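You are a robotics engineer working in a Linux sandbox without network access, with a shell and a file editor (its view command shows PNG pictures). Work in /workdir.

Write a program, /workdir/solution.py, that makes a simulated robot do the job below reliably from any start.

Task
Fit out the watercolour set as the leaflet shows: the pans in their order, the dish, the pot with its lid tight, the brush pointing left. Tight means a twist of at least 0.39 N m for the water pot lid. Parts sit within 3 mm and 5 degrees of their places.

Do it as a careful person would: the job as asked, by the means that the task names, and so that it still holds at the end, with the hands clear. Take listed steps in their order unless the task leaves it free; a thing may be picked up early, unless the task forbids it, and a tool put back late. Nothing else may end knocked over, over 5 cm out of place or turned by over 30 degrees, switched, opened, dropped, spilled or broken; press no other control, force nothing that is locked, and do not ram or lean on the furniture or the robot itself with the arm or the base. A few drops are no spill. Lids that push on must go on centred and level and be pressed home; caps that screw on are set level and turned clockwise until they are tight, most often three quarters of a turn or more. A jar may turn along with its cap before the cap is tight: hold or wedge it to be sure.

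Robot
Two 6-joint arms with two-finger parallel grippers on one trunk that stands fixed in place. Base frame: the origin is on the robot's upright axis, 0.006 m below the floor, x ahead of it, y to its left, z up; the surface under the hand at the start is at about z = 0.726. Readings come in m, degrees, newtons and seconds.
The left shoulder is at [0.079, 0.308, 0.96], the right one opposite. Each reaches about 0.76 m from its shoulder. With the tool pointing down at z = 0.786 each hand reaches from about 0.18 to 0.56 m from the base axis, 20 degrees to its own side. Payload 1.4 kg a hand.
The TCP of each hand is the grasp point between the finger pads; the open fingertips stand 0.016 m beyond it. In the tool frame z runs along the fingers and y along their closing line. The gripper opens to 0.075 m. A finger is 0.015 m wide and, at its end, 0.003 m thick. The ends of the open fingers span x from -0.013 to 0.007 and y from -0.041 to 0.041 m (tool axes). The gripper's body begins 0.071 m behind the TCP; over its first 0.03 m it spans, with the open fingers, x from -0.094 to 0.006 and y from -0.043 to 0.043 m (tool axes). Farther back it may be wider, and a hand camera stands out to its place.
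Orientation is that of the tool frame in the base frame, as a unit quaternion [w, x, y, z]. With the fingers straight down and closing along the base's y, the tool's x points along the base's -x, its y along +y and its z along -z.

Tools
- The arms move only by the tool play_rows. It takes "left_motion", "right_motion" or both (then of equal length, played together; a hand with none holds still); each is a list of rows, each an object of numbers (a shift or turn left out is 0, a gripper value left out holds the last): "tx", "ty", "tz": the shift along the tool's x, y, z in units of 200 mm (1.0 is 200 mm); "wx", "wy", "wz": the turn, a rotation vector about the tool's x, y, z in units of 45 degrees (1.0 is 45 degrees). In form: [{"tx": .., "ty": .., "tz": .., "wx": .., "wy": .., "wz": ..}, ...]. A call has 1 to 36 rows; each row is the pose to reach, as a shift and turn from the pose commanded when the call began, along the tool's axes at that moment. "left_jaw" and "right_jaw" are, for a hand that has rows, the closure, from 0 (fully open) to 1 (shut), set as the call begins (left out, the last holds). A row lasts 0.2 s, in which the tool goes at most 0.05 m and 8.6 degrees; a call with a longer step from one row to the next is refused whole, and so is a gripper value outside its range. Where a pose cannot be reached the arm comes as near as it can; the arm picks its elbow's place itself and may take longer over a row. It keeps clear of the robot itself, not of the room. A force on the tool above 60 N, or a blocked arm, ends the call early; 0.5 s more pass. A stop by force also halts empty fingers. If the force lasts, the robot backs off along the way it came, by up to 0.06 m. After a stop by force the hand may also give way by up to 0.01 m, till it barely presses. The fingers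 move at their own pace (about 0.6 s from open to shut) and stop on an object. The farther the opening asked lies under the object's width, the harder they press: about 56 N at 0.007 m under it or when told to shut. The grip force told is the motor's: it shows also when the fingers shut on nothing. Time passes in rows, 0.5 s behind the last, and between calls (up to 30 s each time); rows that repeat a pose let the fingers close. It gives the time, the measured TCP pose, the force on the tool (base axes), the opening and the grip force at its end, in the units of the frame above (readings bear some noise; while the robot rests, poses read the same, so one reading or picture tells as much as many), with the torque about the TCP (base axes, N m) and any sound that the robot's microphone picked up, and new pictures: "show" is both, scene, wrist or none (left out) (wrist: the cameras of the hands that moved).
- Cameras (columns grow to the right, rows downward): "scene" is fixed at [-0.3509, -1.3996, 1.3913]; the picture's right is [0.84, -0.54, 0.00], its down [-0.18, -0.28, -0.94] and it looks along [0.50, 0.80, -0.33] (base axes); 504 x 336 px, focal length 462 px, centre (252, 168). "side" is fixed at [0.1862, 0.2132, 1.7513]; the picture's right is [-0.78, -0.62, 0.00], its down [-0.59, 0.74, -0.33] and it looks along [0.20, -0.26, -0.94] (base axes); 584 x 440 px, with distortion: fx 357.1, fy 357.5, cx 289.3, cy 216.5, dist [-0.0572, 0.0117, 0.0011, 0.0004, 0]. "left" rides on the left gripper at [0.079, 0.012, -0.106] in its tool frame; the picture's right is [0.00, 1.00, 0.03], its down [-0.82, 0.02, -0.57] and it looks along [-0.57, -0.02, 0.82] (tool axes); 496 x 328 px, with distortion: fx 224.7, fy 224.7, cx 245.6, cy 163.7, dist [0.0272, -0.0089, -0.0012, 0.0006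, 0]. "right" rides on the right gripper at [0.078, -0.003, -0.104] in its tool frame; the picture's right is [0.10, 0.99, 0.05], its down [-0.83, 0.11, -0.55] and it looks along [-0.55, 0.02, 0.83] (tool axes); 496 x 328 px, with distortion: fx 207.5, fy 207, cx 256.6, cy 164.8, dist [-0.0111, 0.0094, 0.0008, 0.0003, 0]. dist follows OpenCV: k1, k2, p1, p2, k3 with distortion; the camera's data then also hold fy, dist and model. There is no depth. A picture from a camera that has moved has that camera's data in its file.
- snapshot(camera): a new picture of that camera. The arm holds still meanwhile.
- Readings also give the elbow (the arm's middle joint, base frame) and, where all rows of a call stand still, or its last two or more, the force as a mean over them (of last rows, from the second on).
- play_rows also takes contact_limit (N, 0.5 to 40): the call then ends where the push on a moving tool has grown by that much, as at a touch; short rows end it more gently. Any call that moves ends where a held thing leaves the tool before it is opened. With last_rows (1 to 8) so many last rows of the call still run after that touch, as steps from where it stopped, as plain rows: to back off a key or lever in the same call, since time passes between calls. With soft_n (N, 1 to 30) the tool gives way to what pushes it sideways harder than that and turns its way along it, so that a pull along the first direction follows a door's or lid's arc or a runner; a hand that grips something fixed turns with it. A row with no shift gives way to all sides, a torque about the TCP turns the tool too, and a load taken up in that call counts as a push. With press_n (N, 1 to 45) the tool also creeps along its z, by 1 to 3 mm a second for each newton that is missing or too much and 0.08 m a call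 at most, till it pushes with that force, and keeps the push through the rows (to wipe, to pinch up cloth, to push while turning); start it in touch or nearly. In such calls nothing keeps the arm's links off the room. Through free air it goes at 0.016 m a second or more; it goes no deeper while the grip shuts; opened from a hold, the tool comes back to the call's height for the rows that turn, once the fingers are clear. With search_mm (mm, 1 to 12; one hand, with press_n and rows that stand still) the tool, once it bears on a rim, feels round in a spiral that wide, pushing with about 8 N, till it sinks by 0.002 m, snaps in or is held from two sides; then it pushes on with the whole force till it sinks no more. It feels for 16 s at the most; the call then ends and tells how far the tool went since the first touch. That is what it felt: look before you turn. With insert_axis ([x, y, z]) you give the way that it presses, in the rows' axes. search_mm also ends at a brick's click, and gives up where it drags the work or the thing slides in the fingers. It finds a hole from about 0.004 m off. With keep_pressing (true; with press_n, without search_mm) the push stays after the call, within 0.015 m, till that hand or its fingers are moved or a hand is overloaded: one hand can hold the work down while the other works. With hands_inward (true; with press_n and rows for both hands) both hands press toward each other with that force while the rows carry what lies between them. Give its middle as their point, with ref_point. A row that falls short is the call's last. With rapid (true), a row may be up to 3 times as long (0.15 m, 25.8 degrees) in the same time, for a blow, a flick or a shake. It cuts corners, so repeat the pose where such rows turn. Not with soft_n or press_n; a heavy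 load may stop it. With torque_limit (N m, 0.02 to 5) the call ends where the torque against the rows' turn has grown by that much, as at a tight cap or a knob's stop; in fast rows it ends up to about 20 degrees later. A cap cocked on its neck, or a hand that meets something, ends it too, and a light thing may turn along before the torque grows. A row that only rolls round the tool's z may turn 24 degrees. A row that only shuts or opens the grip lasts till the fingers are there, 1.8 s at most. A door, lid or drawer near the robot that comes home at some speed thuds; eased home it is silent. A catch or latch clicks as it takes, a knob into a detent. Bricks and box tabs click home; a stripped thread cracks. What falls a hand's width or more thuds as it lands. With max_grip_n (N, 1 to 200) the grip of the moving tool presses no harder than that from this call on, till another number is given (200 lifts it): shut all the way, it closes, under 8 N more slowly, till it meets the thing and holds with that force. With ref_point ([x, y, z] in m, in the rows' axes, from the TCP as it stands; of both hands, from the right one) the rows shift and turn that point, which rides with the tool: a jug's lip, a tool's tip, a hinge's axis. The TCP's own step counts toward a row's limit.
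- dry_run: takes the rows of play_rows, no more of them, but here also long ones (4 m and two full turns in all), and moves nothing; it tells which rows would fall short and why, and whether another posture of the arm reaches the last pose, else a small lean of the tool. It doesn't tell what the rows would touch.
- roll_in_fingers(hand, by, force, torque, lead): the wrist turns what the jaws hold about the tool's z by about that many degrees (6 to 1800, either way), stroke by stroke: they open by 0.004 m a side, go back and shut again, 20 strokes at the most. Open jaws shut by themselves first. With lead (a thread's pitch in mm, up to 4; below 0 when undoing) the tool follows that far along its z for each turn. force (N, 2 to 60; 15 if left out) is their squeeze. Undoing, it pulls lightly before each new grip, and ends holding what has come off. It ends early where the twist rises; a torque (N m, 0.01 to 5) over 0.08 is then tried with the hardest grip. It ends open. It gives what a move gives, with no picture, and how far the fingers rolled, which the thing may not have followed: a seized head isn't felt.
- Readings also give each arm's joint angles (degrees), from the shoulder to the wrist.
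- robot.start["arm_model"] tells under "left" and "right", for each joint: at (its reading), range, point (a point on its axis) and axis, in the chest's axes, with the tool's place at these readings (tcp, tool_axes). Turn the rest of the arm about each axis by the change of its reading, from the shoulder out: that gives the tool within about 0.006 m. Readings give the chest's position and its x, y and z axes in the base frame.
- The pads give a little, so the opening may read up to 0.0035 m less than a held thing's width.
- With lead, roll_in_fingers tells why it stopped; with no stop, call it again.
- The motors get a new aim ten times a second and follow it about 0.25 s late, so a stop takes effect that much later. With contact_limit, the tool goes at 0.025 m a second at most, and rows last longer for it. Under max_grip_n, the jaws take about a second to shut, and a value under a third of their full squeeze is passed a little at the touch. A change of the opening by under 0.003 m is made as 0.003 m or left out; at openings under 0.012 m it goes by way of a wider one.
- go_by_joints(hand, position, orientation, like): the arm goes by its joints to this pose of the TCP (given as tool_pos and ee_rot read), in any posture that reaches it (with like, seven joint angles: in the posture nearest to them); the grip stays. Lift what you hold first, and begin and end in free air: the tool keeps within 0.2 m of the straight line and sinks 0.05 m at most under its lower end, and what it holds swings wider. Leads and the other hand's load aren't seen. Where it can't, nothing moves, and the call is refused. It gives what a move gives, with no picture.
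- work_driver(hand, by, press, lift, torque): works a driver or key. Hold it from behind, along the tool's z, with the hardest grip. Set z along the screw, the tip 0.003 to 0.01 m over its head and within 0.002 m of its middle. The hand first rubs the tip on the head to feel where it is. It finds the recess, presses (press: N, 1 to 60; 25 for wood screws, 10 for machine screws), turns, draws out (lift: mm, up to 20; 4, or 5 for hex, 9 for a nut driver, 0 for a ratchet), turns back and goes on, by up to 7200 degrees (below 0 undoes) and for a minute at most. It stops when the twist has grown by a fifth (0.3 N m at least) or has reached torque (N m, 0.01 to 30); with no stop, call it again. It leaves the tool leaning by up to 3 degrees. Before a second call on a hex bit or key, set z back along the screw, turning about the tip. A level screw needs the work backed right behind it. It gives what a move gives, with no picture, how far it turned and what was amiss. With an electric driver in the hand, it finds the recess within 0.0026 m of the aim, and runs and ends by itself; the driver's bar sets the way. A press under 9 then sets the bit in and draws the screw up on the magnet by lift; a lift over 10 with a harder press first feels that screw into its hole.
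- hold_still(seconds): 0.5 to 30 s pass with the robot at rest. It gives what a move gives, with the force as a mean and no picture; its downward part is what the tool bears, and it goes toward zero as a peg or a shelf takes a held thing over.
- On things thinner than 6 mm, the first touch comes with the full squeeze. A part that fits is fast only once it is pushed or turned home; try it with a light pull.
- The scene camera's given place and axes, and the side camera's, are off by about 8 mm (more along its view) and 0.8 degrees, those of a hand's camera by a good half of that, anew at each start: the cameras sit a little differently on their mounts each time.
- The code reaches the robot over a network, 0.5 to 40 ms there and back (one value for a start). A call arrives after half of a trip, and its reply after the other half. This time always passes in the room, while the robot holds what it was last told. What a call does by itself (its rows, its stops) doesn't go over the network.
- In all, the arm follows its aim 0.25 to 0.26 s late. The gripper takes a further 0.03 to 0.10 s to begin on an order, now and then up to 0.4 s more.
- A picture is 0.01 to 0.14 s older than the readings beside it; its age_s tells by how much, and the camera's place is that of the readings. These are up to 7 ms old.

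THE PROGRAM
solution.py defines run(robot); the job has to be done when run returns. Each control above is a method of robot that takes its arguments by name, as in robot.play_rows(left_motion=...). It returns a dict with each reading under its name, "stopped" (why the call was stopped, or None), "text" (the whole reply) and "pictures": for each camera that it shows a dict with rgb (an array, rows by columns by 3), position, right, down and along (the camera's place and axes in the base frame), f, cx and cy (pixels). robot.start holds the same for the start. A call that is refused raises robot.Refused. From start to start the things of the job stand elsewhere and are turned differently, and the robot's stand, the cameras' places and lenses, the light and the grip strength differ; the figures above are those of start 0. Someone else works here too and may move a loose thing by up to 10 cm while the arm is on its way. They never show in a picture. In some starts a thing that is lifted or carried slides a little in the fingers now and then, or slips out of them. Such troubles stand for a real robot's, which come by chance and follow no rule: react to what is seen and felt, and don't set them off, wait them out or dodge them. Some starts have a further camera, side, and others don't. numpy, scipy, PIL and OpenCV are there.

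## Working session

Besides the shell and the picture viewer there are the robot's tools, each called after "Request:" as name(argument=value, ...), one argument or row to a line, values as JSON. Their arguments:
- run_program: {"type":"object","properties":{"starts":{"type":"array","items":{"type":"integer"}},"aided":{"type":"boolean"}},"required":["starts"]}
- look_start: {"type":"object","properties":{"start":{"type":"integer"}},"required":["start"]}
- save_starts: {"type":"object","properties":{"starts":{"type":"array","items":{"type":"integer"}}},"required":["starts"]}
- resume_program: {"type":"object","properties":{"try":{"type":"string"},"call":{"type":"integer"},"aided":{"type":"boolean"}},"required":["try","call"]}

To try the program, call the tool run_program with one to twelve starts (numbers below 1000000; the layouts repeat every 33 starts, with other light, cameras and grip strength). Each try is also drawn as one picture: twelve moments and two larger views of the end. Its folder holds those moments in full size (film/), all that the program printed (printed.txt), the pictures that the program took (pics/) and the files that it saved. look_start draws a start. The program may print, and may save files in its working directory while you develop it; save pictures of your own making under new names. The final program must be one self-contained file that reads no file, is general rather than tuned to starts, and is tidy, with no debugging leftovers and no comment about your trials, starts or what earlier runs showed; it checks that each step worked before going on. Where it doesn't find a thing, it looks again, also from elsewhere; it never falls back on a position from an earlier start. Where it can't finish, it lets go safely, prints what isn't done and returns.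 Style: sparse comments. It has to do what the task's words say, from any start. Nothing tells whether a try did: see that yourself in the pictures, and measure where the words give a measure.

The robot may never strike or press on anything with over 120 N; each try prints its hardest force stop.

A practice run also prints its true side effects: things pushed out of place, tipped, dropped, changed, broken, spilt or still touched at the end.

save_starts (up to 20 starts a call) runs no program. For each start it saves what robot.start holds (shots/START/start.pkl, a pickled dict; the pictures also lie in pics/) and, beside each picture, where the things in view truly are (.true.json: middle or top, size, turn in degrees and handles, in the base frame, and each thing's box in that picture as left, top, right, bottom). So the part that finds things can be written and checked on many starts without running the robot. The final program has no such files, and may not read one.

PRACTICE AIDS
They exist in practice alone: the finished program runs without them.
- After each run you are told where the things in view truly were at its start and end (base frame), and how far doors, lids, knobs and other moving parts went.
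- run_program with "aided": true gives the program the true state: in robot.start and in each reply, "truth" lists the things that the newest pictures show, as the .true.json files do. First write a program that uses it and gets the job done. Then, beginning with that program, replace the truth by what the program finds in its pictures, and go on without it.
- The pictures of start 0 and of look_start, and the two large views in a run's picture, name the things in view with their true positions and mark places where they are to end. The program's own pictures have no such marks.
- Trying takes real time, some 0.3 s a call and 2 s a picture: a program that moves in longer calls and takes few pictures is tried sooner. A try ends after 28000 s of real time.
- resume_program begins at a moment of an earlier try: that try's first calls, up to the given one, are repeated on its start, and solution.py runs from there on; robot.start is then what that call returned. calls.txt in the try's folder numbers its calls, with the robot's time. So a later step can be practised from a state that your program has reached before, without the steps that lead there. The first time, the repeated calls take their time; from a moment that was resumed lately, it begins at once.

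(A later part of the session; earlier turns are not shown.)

```bash
cd /workdir/dev && wc -l src/*.py && cat src/10_geom.py src/60_hand.py src/65_parts.py
```

```text
   172 src/10_geom.py
    61 src/20_kin.py
   164 src/30_edges.py
   185 src/40_shapes.py
   191 src/50_detect.py
   248 src/60_hand.py
   200 src/65_parts.py
   265 src/70_bench.py
    84 src/80_plan.py
   287 src/85_handle.py
   138 src/88_lid.py
   159 src/90_job.py
  2154 total
import contextlib
import functools
import itertools
import re

import cv2
import numpy as np
from scipy.linalg import block_diag
from scipy.optimize import least_squares, linear_sum_assignment

MM = 1e-3
DEG = np.pi / 180
EX, EY, EZ = np.eye(3)


# ---------------------------------------------------------------- geometry

def unit(v):
    v = np.asarray(v, float)
    return v / np.maximum(np.linalg.norm(v, axis=-1, keepdims=True), 1e-12)


def norm(v):
    return np.linalg.norm(v, axis=-1)


def wrap(a, period=2 * np.pi):
    return (a + period / 2) % period - period / 2


def rot(v):
    return cv2.Rodrigues(np.asarray(v, float))[0]


def rotvec(R):
    return cv2.Rodrigues(np.ascontiguousarray(R[:3, :3]))[0].ravel()


def pose(R=None, p=(0, 0, 0)):
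    T = np.eye(4)
    if R is not None:
        T[:3, :3] = R[:3, :3]
    T[:3, 3] = p
    return T


def spread(mm, degrees):
    return np.r_[np.ones(3) * mm * MM, np.ones(3) * degrees * DEG]


def squared(R):
    u, _, vt = np.linalg.svd(np.asarray(R, float)[:3, :3])
    return u @ vt


def shift(*p):
    return pose(None, np.ravel(p))


def turn(v):
    return pose(rot(v))


def inv(T):
    return pose(T[:3, :3].T, -T[:3, :3].T @ T[:3, 3])


def apply(T, P):
    return np.asarray(P, float) @ T[:3, :3].T + T[:3, 3]


def nudge(T, d):
    """Shift by d[:3] and turn by d[3:] about the frame's own origin, in the parent's axes."""
    return pose(rot(d[3:6]) @ T[:3, :3], T[:3, 3] + d[:3])


def gap_between(A, B):
    """The nudge that takes A to B."""
    return np.r_[B[:3, 3] - A[:3, 3], rotvec(B[:3, :3] @ A[:3, :3].T)]


def heading(T):
    return np.arctan2(T[1, 0], T[0, 0])


def swing(a, b):
    """The shortest turn that takes direction a to direction b."""
    c = np.cross(a, b)
    return rot(unit(c) * np.arctan2(norm(c), np.dot(a, b)))


def levelled(T):
    return pose(swing(T[:3, 2], EZ) @ T[:3, :3], T[:3, 3])


def slope(T):
    return np.arccos(np.clip(T[2, 2], -1, 1))


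def from_quaternion(q):
    q = unit(q)
    return rot(unit(q[1:]) * 2 * np.arctan2(norm(q[1:]), q[0]))


def to_quaternion(T):
    v = rotvec(T)
    return np.r_[np.cos(norm(v) / 2), unit(v) * np.sin(norm(v) / 2)]


class View:
    """One picture with its lens and its pose T in the base frame."""

    def __init__(self, pic):
        self.rgb = np.ascontiguousarray(pic["rgb"][..., :3], np.uint8)
        self.h, self.w = self.rgb.shape[:2]
        self.f = np.array([pic["f"], pic.get("fy", pic["f"])], float)
        self.c = np.array([pic["cx"], pic["cy"]], float) - 0.5
        self.dist = np.array(pic.get("dist", np.zeros(5)), float)
        self.T = pose(squared(np.column_stack([pic["right"], pic["down"], pic["along"]])), pic["position"])
        self.free = np.ones((self.h, self.w), np.uint8)
        self.white = np.percentile(self.rgb[::3, ::3].mean(2), 98)

    @functools.lru_cache(2)
    def soft(self):
        return cv2.GaussianBlur(self.rgb.astype(np.float32), (0, 0), 0.6)

    @functools.lru_cache(2)
    def slopes(self):
        soft = cv2.GaussianBlur(self.soft(), (0, 0), 0.8)
        level = cv2.blur(soft.mean(2), (7, 7))[..., None] + 30
        return [cv2.Sobel(soft, cv2.CV_32F, *d) / 8 / level for d in ((1, 0), (0, 1))]

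    def lens(self, C):
        z = np.maximum(C[..., 2], 1e-3)
        x, y = np.clip(C[..., 0] / z, -2.2, 2.2), np.clip(C[..., 1] / z, -2.2, 2.2)
        k1, k2, p1, p2, k3 = self.dist
        r = np.minimum(x * x + y * y, 2.6)
        g = 1 + r * (k1 + r * (k2 + r * k3))
        return np.stack([x * g + 2 * p1 * x * y + p2 * (r + 2 * x * x),
                         y * g + 2 * p2 * x * y + p1 * (r + 2 * y * y)], -1) * self.f + self.c

    def project(self, P):
        return self.lens(apply(inv(self.T), P))

    def rays(self, uv):
        uv = np.asarray(uv, float)
        C = np.concatenate([(uv - self.c) / self.f, np.ones(uv.shape[:-1] + (1,))], -1)
        for _ in range(12):
            C[..., :2] += 0.8 * (uv - self.lens(C)) / self.f
        return C @ self.T[:3, :3].T

    def on_plane(self, uv, z):
        d = self.rays(uv)
        return self.T[:3, 3] + d * ((z - self.T[2, 3]) / np.minimum(d[..., 2:], -1e-3))

    def sees(self, uv, margin=2):
        u, v = np.rint(uv[..., 0]).astype(int), np.rint(uv[..., 1]).astype(int)
        inside = (u >= margin) & (u < self.w - margin) & (v >= margin) & (v < self.h - margin)
        return inside & (self.free[np.clip(v, 0, self.h - 1), np.clip(u, 0, self.w - 1)] > 0)

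    def sample(self, uv, image=None):
        grid = np.asarray(uv, np.float32)
        image = self.soft() if image is None else image
        out = cv2.remap(image, grid if grid.ndim == 3 else grid[None], None, cv2.INTER_LINEAR,
                        borderMode=cv2.BORDER_REPLICATE)
        return out if grid.ndim == 3 else out[0]

    def plan(self, T, xs, ys):
        """The picture laid onto the xy plane of frame T (rows along y), and where it is valid."""
        X, Y = np.meshgrid(xs, ys)
        uv = self.project(apply(T, np.stack([X, Y, 0 * X], -1)))
        return self.sample(uv), self.sees(uv)
# ---------------------------------------------------------------- hands

OPEN = 0.075
ROW_UNITS = np.repeat([0.2, 45 * DEG], 3)
# How far an arm's errors may go: trunk turn, joint zeros, sag, tool turn, base shift, stretch of the workspace.
ERROR_SPREAD = np.r_[np.r_[[1.8] * 3, 1.8, 1.2, 1.2, 3, 1.6, 1.6, 0.3, 0.5, 2, 1.5, [0.2] * 3] * DEG,
                     [4 * MM] * 3, [0.4 * MM] * 9]
# Friction makes each joint trail its command by its drag. After a run-up it is known to which side.
DRAG = np.array([0.03, 0.22, 0.13, 0.53, 0.43, 0.53]) * DEG
RUN_UP = np.array([-0.1, 1.05, 0.3, -1.35, -1.3, -1.45]) * DEG


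class Trouble(Exception):
    """A step didn't work out."""


class Hand:
    """One arm. Poses are true poses: the readings corrected by the errors learnt from the pictures."""

    def __init__(self, robot, name):
        self.robot, self.name, self.reply = robot, name, robot.start
        chest = pose(np.array(robot.start["chest axes"], float).T, robot.start["chest position"])
        self.chain = Chain(robot.start["arm_model"][name], chest)
        self.side = np.sign(self.chain.base[1])
        self.errors, self.lead = np.zeros(len(ERROR_SPREAD)), np.zeros(6)
        self.command, self.aim, self.sense = self.reading, self.reading, np.zeros(6)
        self.mount = self.told_mount = inv(self.reading) @ View(robot.start["pictures"][name]).T
        self.carried, self.white = {}, 230.0
        self.home = self.polar(30, 0.25, 0.97, 0)

    @property
    def reading(self):
        return pose(from_quaternion(self.reply[self.name + "_ee_rot"]), self.reply[self.name + "_tool_pos"])

    @property
    def gap(self):
        return self.reply[self.name + "_finger_gap"]

    @property
    def T(self):
        return self.true(self.reading)

    def error_basis(self, read):
        q = self.chain.solve(read)[0]
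        _, joints, axes = self.chain.walk(q)
        about = lambda axes, points: np.hstack([np.cross(axes, read[:3, 3] - points), axes]).T
        J = about(axes, joints)
        lever = np.sum(np.cross(EZ, apply(read, [-0.02, 0, -0.1]) - joints) * axes, 1) / 0.1
        place = (read[:3, 3] - [0.4, 0.15 * self.side, 0.8]) / 0.1
        return np.hstack([about(np.eye(3), self.chain.base * EZ), J, (J * lever)[:, 1:5],
                          about(read[:3, :3].T, read[:3, 3]), np.eye(6, 3), np.kron(np.eye(6, 3), place)])

    def true(self, read):
        return nudge(read, self.error_basis(read) @ self.errors)

    def read(self, T):
        read = T
        for _ in range(3):
            read = nudge(T, -self.error_basis(read) @ self.errors)
        return read

    def room(self, T):
        rough = self.chain.solve(T)[1]
        return rough if rough < -0.5 else self.chain.solve(self.read(T))[1]

    def bearing(self, p):
        return np.arctan2(p[1] - self.chain.base[1], p[0] - self.chain.base[0])

    def facing(self, p, pitch=0.0, roll=0.0):
        """The tool at p, pointing down, leaning outward by pitch and rolled about its own axis."""
        return pose(rot(EZ * self.bearing(p)) @ rot(-EY * pitch) @ rot(EZ * roll) @ DOWN, p)

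    def polar(self, bearing, radius, z, pitch):
        """A pose by its bearing (degrees, outward of straight ahead) and distance from the arm's base."""
        x, y, _ = self.chain.base + radius * rot(EZ * bearing * DEG * self.side)[:, 0]
        return self.facing((x, y, z), pitch * DEG)

    def aimed(self, target, distance, roll=0, pitch=0):
        """A pose from which the camera sees the target clear of the fingers, or None."""
        back = shift(-self.mount[:3, 3] - distance * unit([-0.3, 0, 0.95]))
        for more in (*range(0, 50, 5), *range(-5, -50, -5)):
            T = self.facing(target, (pitch + more) * DEG, roll * DEG) @ back
            eye = (T @ self.mount)[:2, 3]
            clear = eye[0] > 0.16 and norm(eye - self.chain.base[:2]) > 0.13 and T[2, 3] > target[2] + 0.06
            if clear and self.room(T) > 5 * DEG:
                return T
        return None

    def raised(self, T, by):
        """T lifted, and drawn in as far as the reach demands."""
        inward = -rot(EZ * self.bearing(T[:3, 3]))[:, 0]
        read = self.read(shift(EZ * by) @ T)
        reached = (back for back in np.arange(0, 0.3, 2 * MM) if self.chain.solve(shift(inward * back) @ read)[1] > DEG)
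        return shift(EZ * by + inward * next(reached, 0)) @ T

    def play(self, reads, opening=None, **options):
        """Command these readings, one a row."""
        if opening is not None:
            options[self.name + "_jaw"] = float(np.clip(1 - opening / OPEN, 0, 1))
        for first in range(0, len(reads), 36):
            steps = [np.round(gap_between(np.eye(4), inv(self.command) @ read) / ROW_UNITS, 3)
                     for read in reads[first:first + 36]]
            rows = [dict(zip(("tx", "ty", "tz", "wx", "wy", "wz"), step.tolist())) for step in steps]
            self.reply = self.robot.play_rows(**{self.name + "_motion": rows}, **options)
            self.command = self.command @ nudge(np.eye(4), steps[-1] * ROW_UNITS)
            astray = norm(gap_between(self.command, self.reading)[:3]) > 0.02
            why = self.reply["stopped"] or astray and "it fell short"
            if why or "out of reach" in self.reply["text"]:
                self.settle()
            if why:
                raise Trouble("%s hand: %s" % (self.name, why))

    def settle(self):
        """After a move that was cut short, make the commanded pose a known one again."""
        self.command, like = self.reading, np.zeros(7)
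        like[self.chain.used] = self.chain.solve(self.command)[0] / DEG
        with contextlib.suppress(self.robot.Refused):
            self.reply = self.robot.go_by_joints(hand=self.name, position=self.command[:3, 3].tolist(),
                                                 orientation=to_quaternion(self.command).tolist(), like=like.tolist())

    def between(self, A, B, pace, rate=7.5 * DEG):
        d = gap_between(A, B)
        n = int(max(1, np.ceil(norm(d[:3]) / pace), np.ceil(norm(d[3:]) / rate)))
        return [nudge(A, d * (i + 1) / n) for i in range(n)]

    def arc(self, start, goal):
        """Rows from one reading to another by way of the joints, with the height changing evenly."""
        q0, q1 = self.chain.solve(start)[0], self.chain.solve(goal)[0]
        path = []
        for t in np.linspace(0, 1, 81)[1:-1]:
            A = self.chain.walk(q0 + (q1 - q0) * t)[0]
            level = shift(0, 0, start[2, 3] + (goal[2, 3] - start[2, 3]) * t - A[2, 3]) @ A
            path.append(level if self.chain.solve(level)[1] > 0 else A)
        path.append(goal)
        rows = [start]
        for here, ahead in zip(path, path[1:] + [None]):
            d = None if ahead is None else gap_between(rows[-1], ahead)
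            if d is None or norm(d[:3]) > 0.03 or norm(d[3:]) > 7.5 * DEG:
                rows += self.between(rows[-1], here, 0.035)
        return rows

    def step(self, d, pace=0.006, **options):
        """Shift the command by d."""
        goal = self.chain.nearest(self.read(self.raised(shift(d) @ self.true(self.command), 0)))
        self.play(self.between(self.command, goal, pace) + [goal], **options)

    def command_for(self, T, more=0):
        return self.chain.nearest(self.read(nudge(T, self.lead)), DRAG * self.sense + more)

    def move(self, T, **options):
        """Go exactly to a pose nearby, in free air."""
        self.aim, self.sense = T, np.sign(RUN_UP)
        above, goal = self.command_for(T, -RUN_UP), self.command_for(T)
        rows = self.between(self.command, above, 7 * MM, 3 * DEG) + [above] + self.between(above, goal, 2 * MM) + [goal]
        self.play(rows, **options)
        most = spread(2.5, 0.8)
        note('miss', gap_between(self.T, T) / U, 'lead', self.lead / U, 'trail', (self.chain.solve(self.command)[0] - self.chain.solve(self.reading)[0]) / DEG)
        self.lead = np.clip(self.lead + 0.35 * np.clip(gap_between(self.T, T), -most, most), -most, most)

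    def creep(self, T, **options):
        """Go straight on from an exact move, slowly enough for a touch."""
        turning = self.chain.solve(self.read(T))[0] - self.chain.solve(self.read(self.aim))[0]
        self.sense = np.where(np.abs(turning) > 0.1 * DEG, np.sign(turning), self.sense)
        path, self.aim = self.between(self.aim, T, 0.9 * MM, 1.2 * DEG), T
        self.play([self.command_for(A) for A in path + [T]], **options)

    def set_jaw(self, opening, rows=3, **options):
        self.play([self.command] * rows, opening, **options)

    def look(self):
        """A picture taken at rest."""
        for _ in range(3):
            view = View(self.robot.snapshot(camera=self.name)["pictures"][self.name])
            if norm(gap_between(view.T, self.reading @ self.told_mount)[:3]) < 0.4 * MM:
                break
            self.play([self.command] * 2)
        view.hand, view.reading, view.gap = self, self.reading, self.gap
        view.eye, view.grazing, view.found = None, [], {}
        return self.locate(view)

    @functools.lru_cache(64)
    def body(self, gap):
        """Points on fingers, gripper, wrist and camera, in the tool's frame."""
        points = []
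        for z in (16, 13, 9, 4, -2, -9, -17, -26, -35, -44, -53, -64):
            thick = np.interp(-z, -FINGER_OUTER[:, 2], FINGER_OUTER[:, 1])
            back = np.interp(-z, -FINGER_INNER[1:, 2], FINGER_INNER[1:, 0])
            across = [side * (gap / 2 / MM + t) for side in (-1, 1) for t in (0, thick)]
            points += itertools.product(np.linspace(back, 6.5, 4), across, [z])
        points += itertools.product(np.linspace(-94, 8, 5), np.linspace(-48, 48, 5), (-66, -100))
        points += itertools.product((-80, -8), (-38, 38), (-140, -195))
        camera = apply(self.told_mount, np.array(list(itertools.product((-20, -7, 7, 20), (-9, 9), (-18, 0)))) * MM)
        return np.vstack([np.array(points) * MM, camera])

    def locate(self, view):
        view.tool = self.true(view.reading)
        view.T = view.tool @ self.mount
        view.free[:] = 1
        blank_gripper(view, view.tool, view.gap + 6 * MM * bool(self.carried))
        return view

    def learn_mount(self, views):
        """Find how the camera sits from the fingers' outline, which stays sharp in the mean of the views."""
        view = View(dict(self.robot.start["pictures"][self.name], rgb=np.mean([v.rgb for v in views], 0)))
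        view.T = self.mount
        model = finger_shape(np.mean([v.gap for v in views]))
        moves = np.array(list(itertools.product(np.arange(-12, 13) * MM, repeat=3)))
        T = shift(moves[sweep(view, model, np.eye(4), moves).argmax()])
        fit = fit_pose(view, lambda eye: model, T, np.r_[[4 * MM] * 3, [0.3 * DEG] * 3])
        if fit.support > 0.7:
            self.mount = inv(fit.T) @ self.mount
        self.white = np.median([v.white for v in views])


def learn_errors(hands, views, holder, board, k):
    """Fit both arms' errors, the poses of holder and board and the set's scale to what the views saw of them."""
    views = [view for view in views if view.eye is not None or view.grazing]
    bases = [view.hand.error_basis(view.reading) * ERROR_SPREAD for view in views]
    units = np.r_[[MM] * 3, [DEG] * 3]
    level = 0.1 * DEG if slope(holder) < 1.3 * DEG and any(view.grazing for view in views) else 2 * DEG

    def unpack(x):
        return (nudge(holder, x[:6] * units), nudge(board, np.r_[x[6:9], 0, 0, x[9]] * units), MM * (1 + x[10] / 100),
                dict(zip(hands, x[11:].reshape(len(hands), -1))))

    def misfit(x):
        H, B, scale, errors = unpack(x)
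        one_trunk = (errors[hands[0]] - errors[hands[1]])[:3] * 6
        out = [x[11:], one_trunk, [x[10] / 3], x[6:10] / 50, H[:2, 2] / level]
        for view, basis in zip(views, bases):
            tool = nudge(view.reading, basis @ errors[view.hand])
            if view.eye is not None:
                d = gap_between(tool, H @ pose(view.eye, view.eye[:3, 3] * scale) @ inv(view.hand.mount))
                d /= units * np.repeat([0.9, 0.2], 3) * max(1, norm(view.eye[:3, 3]) / 250) ** 2
                out.append(d / (1 + d @ d / 25) ** 0.4)
            if view.grazing:
                rays, points, tangents = map(np.array, zip(*view.grazing))
                C = inv(B) @ tool @ view.hand.mount
                sight = points * scale - C[:3, 3]
                d = np.sum(unit(np.cross(rays @ C[:3, :3].T, tangents)) * unit(sight), 1) / 0.005
                out.append(d / (1 + d * d / 6) ** 0.4)
        return np.concatenate(out)

    x = np.concatenate([np.zeros(10), [(k / MM - 1) * 100]] + [hand.errors / ERROR_SPREAD for hand in hands])
    holder, board, k, errors = unpack(least_squares(misfit, x, max_nfev=15, ftol=1e-3).x)
    for hand in hands:
        hand.errors = errors[hand] * ERROR_SPREAD
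    return holder, board, k
# ---------------------------------------------------------------- parts

TIP = np.array([0.5, 0, 10.15]) * MM  # the middle of the fingertip, which reaches TIP_R beyond it
TIP_R = 5.85 * MM


def grip_pose(depth, pitch, yaw=0.0, along=0.0):
    """The tool in a part's frame, its tips reaching this deep and leaning about the closing line."""
    corner = TIP_R * (np.cos(pitch) + abs(np.sin(pitch)) + 1) / 2
    return shift(along, 0, corner - depth) @ turn(EZ * yaw) @ turn(-EY * pitch) @ pose(DOWN) @ shift(-TIP)


class Grip:
    def __init__(self, T, width, cost, spare=7 * MM, neat=True):
        self.T, self.width, self.cost, self.opening, self.neat = T, width, cost, width + 2 * spare, neat


class Part:
    """A round part. Its frame lies in the middle of its top; sizes are in mm at scale 1.

    rim is where its foot meets the mouth of its seat, in the holder's frame; from there it sinks by depth.
    Each of paths leads the low edge of its tilted foot in: height over the rim, push past its place, share of the tilt."""
    period, tries, plain, tip, squeeze, push, leeway = 0.0, 6, 0.55, 11.0, 40, 1.5, 6
    give, play = 6, np.array([12, 12, 0.03])  # how freely a fit may shift it along its axes, and turn it about them

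    def __init__(self, name):
        self.name, self.T, self.home, self.taken_from = name, None, None, None
        self.failures, self.last_hold, self.failed_holds = 0, None, []

    def shape(self, eye, k):
        return self.outline(eye, k)

    def shapes(self):
        return [self.shape]

    def guesses(self, view, T, k):
        return [T]

    def turns(self):
        """The turns that leave the part looking the same."""
        return [turn(EZ * a * DEG) for a in range(0, 360, 15)]

    def entries(self, sight):
        """Ways to slide it into its seat, each with the tilt that goes with it. The camera is least sure along its sight."""
        return [(way, np.cross(EZ, way) * self.tip * DEG) for way in np.outer((1, -1), unit(sight * [1, 1, 0]))]

    def low_edge(self, way, k):
        return shift((np.sign(self.tip) * way * (*self.half, 0) - self.height * EZ) * k)

    def clamped(self, T):
        """Its pose in the tool's frame, once the jaws have centred and squared it."""
        return pose(swing(T[:3, 2], T[:3, 2] * [1, 0, 1]) @ T[:3, :3], T[:3, 3] * [1, 0, 1])

    def grips(self, k):
        return [Grip(grip_pose(self.bite * MM, pitch * DEG), 2 * self.half[1] * k, ((pitch - 8) / 30) ** 2)
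                for pitch in (-10, 0, 10, 20, 28, 35, 42, 48)]

    def box(self, T, k):
        return T @ shift(0, 0, -self.height / 2 * k), np.r_[self.half, self.height / 2] * k, not self.period

    def points(self, k):
        T, half, is_round = self.box(np.eye(4), k)
        rim = ring((0, 0, 0), half[0], ANY, 12) if is_round else rectangle((0, 0, 0), *half[:2], ANY, 7 * MM, 0, -3 * MM)
        return apply(T, np.vstack([rim[:, :3] + side * half[2] * EZ for side in (-1, 1)]))

    def sunk(self, k):
        """How deep in its seat the part is let go, with the fingertips clear of the holder."""
        return min(self.depth * k, self.height * k - (self.bite + 2) * MM)

    def seat(self, k, above=None):
        """The part's pose in the holder's frame: seated, or with its foot this high above the rim."""
        return shift(np.add(self.rim, (0, 0, self.height)) * k + EZ * (-self.depth * k if above is None else above))


class Pan(Part):
    half, height, depth, bite = (PAN_X, PAN_Y), PAN_Z, 6.0, 6.3
    period, tries, plain, play = np.pi, 24, 0.75, np.array([12, 12, 8])
    paths = [((4, -2.2, 1), (-2.9, -2.2, 1), (-4.2, 3, 1), (-5.5, 5.5, 0.5), (-6.5, 8, 0.45), (-6, 6, 0))] * 2
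    paths.append(((4, -2.2, 0.6), (-4.5, -2.2, 0.6), (-5.5, 4, 0.6), (-6.5, 7, 0.5), (-6, 5, 0)))
    check = staticmethod(looks_like_pan)

    def __init__(self, paint):
        super().__init__(paint + " pan")
        ink = np.array(PAINTS[paint]) - 0.8
        self.paint, self.ink, self.rim = paint, 1.2 * ink / np.abs(ink).sum(), None
        self.unlike = np.full(len(PAINTS), 0.15)  # how unlike each paint it looked in its plainest view

    def outline(self, eye, k):
        return paint_shape(eye, k, self.ink)

    def shape(self, eye, k):
        return pan_shape(eye, k, self.ink)

    def shapes(self):
        return [self.shape, functools.partial(backlit_pan_shape, ink=self.ink)]

    def turns(self):
        return [np.eye(4), turn(EZ * np.pi)]

    def entries(self, sight):
        return [(np.array([x, y, 0]), np.array([-7 * y, 11 * x, 0]) * DEG) for x, y in itertools.product((-1, 1), repeat=2)]

    def clamped(self, T):
        across = T[:3, np.abs(T[1, :2]).argmax()]
        return pose(swing(across, across * EY) @ T[:3, :3], T[:3, 3] * [1, 0, 1])

    def grips(self, k):
        """By the ends or by the sides; a far pan also nearer to one edge, or askew so that the jaws square it."""
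        grips = []
        for yaw, half, near, cost in ((0, PAN_Y, 5, 0), (90, PAN_X, 12, 0.5)):
            ways = [(pitch, 0, 0) for pitch in (-30, -20, -10, 0, 10, 20, 28, 35, 42)]
            ways += itertools.product((30, 34, 38, 41, 44, 47, 50), [near], (0, -18, 18))
            for pitch, along, askew in ways:
                T = turn(EZ * yaw * DEG) @ grip_pose(self.bite * MM, pitch * DEG, askew * DEG, -along * MM)
                grips.append(Grip(T, 2 * half * k, ((pitch - 8) / 30) ** 2 + cost + 0.6 * bool(along) + 2 * bool(askew),
                                  (5 + 6 * bool(askew)) * MM, not along))
        return grips


class Dish(Part):
    half, height, depth, bite, rim = (DISH_R, DISH_R), DISH_Z, 5.5, 9.0, (*DISH_SEAT, 0)
    outline, shape, check = staticmethod(dish_shape), staticmethod(shaded_dish_shape), staticmethod(looks_like_dish)
    paths = [((4, -2.6, 0.6), (-4.5, -2.6, 0.6), (-5.5, 4, 0.55), (-6.3, 8.5, 0.3), (-6, 6.5, 0))] * 2
    paths.append(((4, -2.4, 1), (-2.6, -2.4, 1), (-4.2, 3.5, 1), (-5.5, 5.5, 0.4), (-6.3, 7, 0.3), (-6, 5.5, 0)))


class Pot(Part):
    half, height, depth, bite, rim = (POT_R, POT_R), POT_Z, 13.4, 25.0, (*POT_SEAT, 0)
    outline, check, squeeze = staticmethod(pot_shape), staticmethod(looks_like_pot), 200
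    paths = [((4, -2.6, 1), (-3, -2.6, 1), (-7, -2.2, 1), (-9, 3, 1), (-9.5, 3, 0))] * 3


class Lid(Part):
    half, height, depth, bite, rim = (LID_R, LID_R), LID_Z, 5.8, 9.0, (*POT_SEAT, POT_Z - Pot.depth)
    outline, check, tip, squeeze, push = staticmethod(lid_shape), staticmethod(looks_like_lid), -10, 200, 0.5
    paths = [((4, -3, 1), (-2.9, -3, 1), (-4, 2.8, 1), (-4.3, 2.5, 0))] * 3

    def shape(self, eye, k):
        return glossy_lid_shape(eye, k)

    def sunk(self, k):
        return self.depth * k


class Jar(Part):
    """The pot with its lid screwed on."""
    half, height, depth, bite, rim, squeeze = Lid.half, JAR_Z, Pot.depth, Lid.bite, Pot.rim, Lid.squeeze
    outline, check, paths = staticmethod(jar_shape), staticmethod(looks_like_lid), Pot.paths


class Brush(Part):
    """Its frame lies in its middle."""
    half, height, depth, bite, rim = (96.4, BRUSH_R), BRUSH_R, 6.0, 7.0, (19.8, CRADLE_Y, CRADLE_Z)
    period, leeway, paths = 2 * np.pi, 1.3, [((4, 0, 0), (-3, 0, 0))] * 3
    give, play = np.array([6, 6, 1]), np.array([0.03, 6, 8])
    outline, check = staticmethod(brush_shape), staticmethod(looks_like_brush)

    def sunk(self, k):
        return self.depth * k

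    def guesses(self, view, T, k):
        """Either way round, about the middle of the red stretch."""
        xs = np.arange(-100, 160, 2.0)
        red = np.tanh(redness(view.sample(view.project(apply(T, np.outer(xs, EX) * k)))))
        middle = xs[np.convolve(red, np.ones(65), "same").argmax()]
        return [T @ shift(middle * k, 0, 0) @ turn(EZ * a) @ shift(-31 * k, 0, 0) for a in (0, np.pi)]

    def turns(self):
        return [turn(EX * a * DEG) for a in range(-48, 49, 8)]

    def entries(self, sight):
        return [(np.zeros(3), np.zeros(3))]

    def clamped(self, T):
        x = unit(T[:3, 0] * [1, 0, 1])
        y = -np.sign(x[0]) * EY
        return pose(np.column_stack([x, y, np.cross(x, y)]), T[:3, 3] * [1, 0, 1])

    def grips(self, k):
        """The camera looks down on the ferrule or on the end of the handle. Off its rests it allows only a short bite."""
        ways = itertools.product(((0, 0), (np.pi, 28 * k)), (-15, 0, 10, 20, 30, 38), (0, 3))
        return [Grip(shift(x, 0, 0) @ grip_pose((self.bite - less) * MM, pitch * DEG, yaw), 2 * BRUSH_R * k,
                     ((pitch - 8) / 30) ** 2 + 0.4 * less + 0.2 * bool(x)) for (yaw, x), pitch, less in ways]

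    def box(self, T, k):
        return T, np.r_[self.half, BRUSH_R] * k, False


def distances(points, box):
    """How far the points lie from a box or an upright cylinder; below 0 inside it."""
    T, half, is_round = box
    P = np.abs(apply(inv(T), points))
    if is_round:
        P[..., 0], P[..., 1] = norm(P[..., :2]), 0
    P -= half
    return norm(np.maximum(P, 0)) + np.minimum(P.max(-1), 0)


def clearance(points, boxes, margin=0.0):
    return min((np.min(distances(points, box) - margin) for box in boxes), default=np.inf)
```

```bash
cd /workdir/dev && cat src/70_bench.py
```

```text
# ---------------------------------------------------------------- what lies where

# Outlooks: bearing, distance from the arm's base, height, pitch.
HIGH = ((20, 0.34, 0.96, 0), (-15, 0.32, 0.98, 0), (-45, 0.36, 0.96, 0), (-50, 0.24, 0.98, 0), (-25, 0.17, 0.93, -12),
        (15, 0.17, 0.93, -12))
LOW = ((-22, 0.21, 0.87, -8), (-22, 0.32, 0.87, 0), (-22, 0.43, 0.88, 0), (-12, 0.47, 0.9, 10), (14, 0.47, 0.9, 10),
       (20, 0.41, 0.9, 0), (20, 0.32, 0.88, 0), (20, 0.21, 0.87, -8))
WIDE = ((-38, 0.33, 0.87, 0), (-36, 0.46, 0.88, 10), (-22, 0.55, 0.88, 22), (0, 0.55, 0.88, 22), (16, 0.55, 0.88, 22),
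        (32, 0.44, 0.88, 5), (40, 0.3, 0.87, 0), (0, 0.4, 0.86, 0), (0, 0.28, 0.86, -5))


class Bench:
    def __init__(self, robot):
        self.hands = [Hand(robot, name) for name in ("left", "right")]
        self.pans = [Pan(paint) for paint in PAINTS]
        self.dish, self.pot, self.lid, self.brush = Dish("dish"), Pot("pot"), Lid("lid"), Brush("brush")
        self.jar, self.snug, self.tight, self.on_rests = Jar("closed pot"), False, False, True
        self.parts = self.pans + [self.dish, self.pot, self.lid, self.brush]
        self.holder, self.holder_at_first, self.board, self.k = None, None, None, MM

    @property
    def table(self):
        return self.board[2, 3] - BOARD_Z * self.k

    @property
    def sheet(self):
        """The plane in which the leaflet leans, behind the board."""
        return self.board @ shift(BOARD_X * self.k + 0.025, 0, 0) @ pose(rot(EY * 20 * DEG) @ np.array([-EY, EZ, -EX]).T)

    def inside(self, slab, half, p):
        """How far inside the outline of the board or the holder a point lies."""
        return np.min(np.array(half) * self.k - np.abs(apply(inv(slab), p)[..., :2]), -1)

    def on_board(self, p):
        return self.inside(self.board, (BOARD_X, BOARD_Y), p)

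    def on_holder(self, p):
        return self.inside(self.holder, (HOLDER_X, HOLDER_Y), p)

    def ground(self, p):
        if self.on_holder(p) > 0:
            return self.holder[2, 3]
        return self.board[2, 3] if self.on_board(p) > 0 else self.table

    def level(self, part, p):
        """The height of the part's frame when it lies at p. The brush starts out on two rests."""
        raised = part is self.brush and self.on_rests and (part.T is None or norm(p[:2] - part.T[:2, 3]) < 0.025)
        return self.ground(p) + (REST_Z if raised else part.height) * self.k

    def boxes(self, *without):
        """All that a hand must keep clear of."""
        k = self.k
        slab = lambda T, *half: (T @ shift(0, 0, -half[2] * k), np.array(half) * k, False)
        fixed = [slab(shift(0, 0, self.table), 2000, 2000, 100), slab(self.board, BOARD_X, BOARD_Y, 20),
                 slab(self.holder, HOLDER_X, HOLDER_Y, 20), slab(self.sheet @ shift(0.07, 0.1, 0.01), 260, 190, 50),
                 slab(self.board @ shift(0.07, -BOARD_Y * k - 0.14, 0.08), 100, 80, 50),
                 (shift(0, 0, self.hands[0].chain.base[2] - 0.16), np.array([0.158, 0.47, 0.1]), False)]
        fixed += [(shift(hand.chain.base), np.array([0.078, 0.078, 0.13]), True) for hand in self.hands]
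        fixed += [slab(self.holder @ shift(np.array([x, CRADLE_Y, CRADLE_Z]) * k), 5, 10, 7) for x in CRADLE_XS]
        return fixed + [part.box(part.T, k) for part in self.parts if part.T is not None and part not in without]

    def travel(self, hand, goal, opening=None, alone=True):
        """Up, across and down, no higher than what lies between demands."""
        if alone:
            self.park(self.other(hand))
        start, ends = hand.command, (hand.true(hand.command), goal)
        if self.board is None:
            heights, boxes = [max(T[2, 3] for T in ends)], []
        else:
            heights, boxes = min(T[2, 3] for T in ends) + np.arange(0, 0.2, 0.015), self.boxes(*hand.carried)
        points = np.vstack([hand.body(opening or hand.gap)] + [apply(T, part.points(self.k)) for part, T in hand.carried.items()])
        best = -np.inf, None
        for z in heights:
            arc = hand.arc(*[hand.read(hand.raised(T, max(z - T[2, 3], 0))) for T in ends])
            free = clearance(np.array([apply(hand.true(read), points) for read in arc]), boxes)
            if free > best[0] + 2 * MM:
                best = free, arc
            if free > 0.015:
                break
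        arc, end = best[1], hand.read(goal)
        rows = hand.between(start, arc[0], 0.015) + arc + arc[-1:] + hand.between(arc[-1], end, 0.015) + [end] * 2
        hand.play(rows, opening)

    def park(self, hand):
        if norm(gap_between(hand.T, hand.home)[:3]) > 0.04:
            self.travel(hand, hand.home, alone=False)

    def other(self, hand):
        return self.hands[hand is self.hands[0]]

    def holding(self, part):
        return next((hand for hand in self.hands if part in hand.carried), None)

    def tour(self, hand, poses):
        for T in poses:
            if T is not None:
                with contextlib.suppress(Trouble):
                    self.travel(hand, hand.raised(T, 0), None if hand.carried else OPEN)
                yield hand.look()

    def holder_edges(self, eye):
        """The edges of the holder and of what sits in it, evenly spread in the picture and without the hidden ones."""
        seated = [part for part in self.parts if part.home is not None]
        models = [holder_shape(eye, self.k)]
        for i, part in enumerate(seated):
            at = part.seat(self.k)[:3, 3]
            if part in self.pans + [self.dish] and unit(eye - at)[2] > 0.33:
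                top = part.outline(eye - at, self.k)
                models.append(scaled(top[top[:, 2] > -2 * MM][::2 if part is self.dish else 3], 1, at))
                models[-1][:, 12] = 30 + i
        model = np.vstack(models)
        apart = norm(np.diff(unit(model[:, :3] - eye), axis=0, prepend=0))
        model = model[np.diff(np.floor(np.cumsum(np.minimum(apart / 0.012, 1))), prepend=0) > 0]
        sight = model[:, None, :3] + unit(eye - model[:, None, :3]) * np.arange(0, 0.08, 4 * MM)[:, None]
        shown = np.ones(len(model), bool)
        for i, part in enumerate(seated):
            shown &= (distances(sight, part.box(part.home, self.k)).min(1) > 1.8 * MM) | (model[:, 12] == 30 + i)
        return model[shown]

    def fit_holder(self, view, search=8 * MM, turns=(0,)):
        return fit_pose(view, self.holder_edges, self.holder, spread(8, 2), search, turns, reaches=(4, 3, 2, 1.5))

    def spot_holder(self, view):
        """The whole holder, near where it was or anywhere in the view; None if it isn't plainly there."""
        seats = [seat for seat, part in ((8, self.dish), (9, self.pot)) if part.home is None]
        if self.holder is None:
            return find_holder(view, 0.75, self.k, self.holder_edges, seats)
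        fit = self.fit_holder(view, 12 * MM)
        return fit if whole_holder(fit, seats) else find_holder(view, self.holder[2, 3], self.k, self.holder_edges, seats)

    def calibrate(self):
        """Find holder and board, and learn from many views of them where the hands truly are."""
        def keep(view, fit):
            if fit is not None:
                eye = inv(fit.T) @ view.T
                view.eye, self.holder = pose(eye, eye[:3, 3] / self.k), fit.T

        def learn(board):
            self.holder, board, self.k = learn_errors(self.hands, views, self.holder, board, self.k)
            for view in views:
                view.hand.locate(view)
            return board

        views = []
        for aside in (0, -14, 14):
            for hand in self.hands:
                seen = list(self.tour(hand, [hand.polar(bearing + aside, *rest) for bearing, *rest in HIGH]))
                hand.learn_mount(seen)
                for view in map(hand.locate, seen):
                    keep(view, self.spot_holder(view))
                views += seen
            if self.holder is not None:
                break
        else:
            raise Trouble("the holder wasn't found")
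        learn(np.eye(4))
        for hand in self.hands[::-1]:
            aims = ((0.33, 0, 0), (0.27, -55, 0), (0.22, -30, 10), (0.2, 0, 0), (0.22, 40, 15), (0.26, 70, 0))
            for view in self.tour(hand, (hand.aimed(self.holder[:3, 3], *aim) for aim in aims)):
                keep(view, self.spot_holder(view))
                views.append(view)
                learn(np.eye(4))
            for view in self.tour(hand, [hand.polar(*outlook) for outlook in LOW]):
                fit = self.fit_holder(view)
                keep(view, fit if whole_holder(fit) else None)
                views.append(view)
        learn(np.eye(4))
        board = find_board(views, self.holder[2, 3] - HOLDER_Z * self.k, self.k)
        if board is None:
            raise Trouble("the work board wasn't found")
        for _ in range(2):
            for view in views:
                view.grazing = board_rays(view, board, self.k)
            board = learn(board)
        self.board, self.holder_at_first = board, self.holder
        return views

    def read_leaflet(self, views):
        """Give each pan the pocket in which the leaflet shows its colour."""
        hand = self.hands[1]
        closer = (hand.aimed(apply(self.sheet, (x, 0.06, 0)), 0.27, 0, 30) for x in (0.2, 0.1, 0.28, 0, -0.1))
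        readings = [paint_costs(tints) for view in views if (tints := read_panel(view, self.sheet)) is not None]
        for view in self.tour(hand, closer) if len(readings) < 2 else ():
            if (tints := read_panel(view, self.sheet)) is not None:
                readings.append(paint_costs(tints))
        if not readings:
            print("The leaflet couldn't be read: the pans go in the order of the colour wheel.")
        pockets = linear_sum_assignment(sum(readings))[1] if readings else range(8)
        note('leaflet', len(readings), pockets)
        for pan, pocket in zip(self.pans, pockets):
            pan.rim = pocket_middle(pocket)

    def groups(self, views, samples, anywhere):
        """Sightings of parts like these, gathered by place: (weight, pose, tint), the best supported first."""
        def possible(view, p):
            return ((anywhere or self.on_holder(p) < 0.01) and norm(p[:2] - self.board[:2, 3]) < 0.62
                    and clearance(np.linspace(p, view.T[:3, 3], 20), leaflet) > -0.01)

        seen, leaflet = [], self.boxes()[3:4]
        levels = [self.table + 6 * MM] + [self.holder[2, 3] - 3 * MM] * anywhere
        for n, (view, part) in enumerate(itertools.product(views, samples)):
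            if part not in view.found:
                view.found[part] = [fit for z in levels for fit in sightings(view, part, z, self.k, possible)]
                if n % 20 == 19:
                    view.hand.play([view.hand.command])
            for fit in view.found[part]:
                p = view.on_plane(view.project(fit.T[:3, 3]), self.level(part, fit.T[:3, 3]))
                if possible(view, p) and abs(fit.T[2, 3] - p[2]) < 0.02:
                    weight = (fit.support * fit.least) ** 2 * min(1.5, (0.3 / norm(p - view.T[:3, 3])) ** 2)
                    seen.append((weight, pose(rot(EZ * heading(fit.T)), p), tint_of(view, fit.T, self.k), view.hand))
        main = max(self.hands, key=lambda hand: sum(s[0] for s in seen if s[3] is hand))
        groups = []
        for s in sorted(seen, key=lambda s: -s[0]):
            group = next((g for g in groups if norm(g[0][1][:2, 3] - s[1][:2, 3]) < 0.024), None)
            groups.append([s]) if group is None else group.append(s)
        out = []
        for group in groups:
            weights = np.array([s[0] for s in group])
            T = pose(group[0][1], np.average([s[1][:3, 3] for s in group], 0, weights ** 3))
            # Glare only ever adds white, so the deeper tints are the truer ones.
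            tints = sorted([s[2] for s in group if s[3] is main] or [s[2] for s in group], key=min)
            out.append((weights.sum(), T, tints[len(tints) // 4]))
        return sorted(out, key=lambda g: -g[0])

    def assign(self, views, wanted):
        """Set the poses of the wanted parts from the views. Returns those that weren't found."""
        found = []
        for kin in [self.pans] + [[part] for part in self.parts[8:]]:
            if not set(kin) & set(wanted):
                continue
            anywhere = any(part.T is not None for part in kin if part in wanted)
            groups = [g for g in self.groups(views, kin[:1] + kin[3:5], anywhere) if g[0] > 0.8]
            cost = np.full((len(kin), len(groups) + len(kin)), 0.8)
            for (i, part), (j, (weight, T, tint)) in itertools.product(enumerate(kin), enumerate(groups)):
                cost[i, j] = 0.6 / (1 + weight) + (kin is self.pans) * paint_costs([tint])[i, 0]
                if part not in wanted and part.T is not None:
                    stayed = norm(part.T[:2, 3] - T[:2, 3]) < 0.018
                    cost[i, j] += -1 if stayed else 0.08 + (part.home is not None)
            for i, j in zip(*linear_sum_assignment(cost)):
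                if j < len(groups) and kin[i] in wanted:
                    kin[i].T = groups[j][1]
                    found.append(kin[i])
                    note('assign', kin[i].name, cost[i, j], (groups[j][0], groups[j][1][:3, 3] * 1000, groups[j][2]))
        return [part for part in wanted if part not in found]

    def nearest_hand(self, p):
        return min(self.hands, key=lambda hand: norm(p[:2] - hand.chain.base[:2]) - bool(hand.carried))

    def search(self, wanted, views=()):
        """Look for these parts: in the views at hand, around where they last were, then all over the table."""
        rounds = []
        for p in (np.r_[part.T[:2, 3], self.board[2, 3] + 0.02] for part in wanted if part.T is not None):
            hand = self.nearest_hand(p)
            rounds.append((hand, [hand.aimed(p, 0.24, roll) for roll in (-30, 0, 30)]))
            rounds.append((hand, [hand.aimed(q, 0.2) for q in ring(p, 0.1, ANY, 6)[:, :3] if q[0] > 0.22]))
        hands = self.hands[::-1] if wanted[0] not in self.pans else self.hands
        rounds += [(hand, [hand.polar(*outlook) for outlook in tour]) for tour in (WIDE, LOW) for hand in hands]
        views = list(views)
        wanted = self.assign(views, wanted)
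        for hand, poses in rounds:
            if wanted:
                views += self.tour(hand, poses)
                wanted = self.assign(views, wanted)
        if wanted:
            raise Trouble("not found: " + ", ".join(part.name for part in wanted))
```

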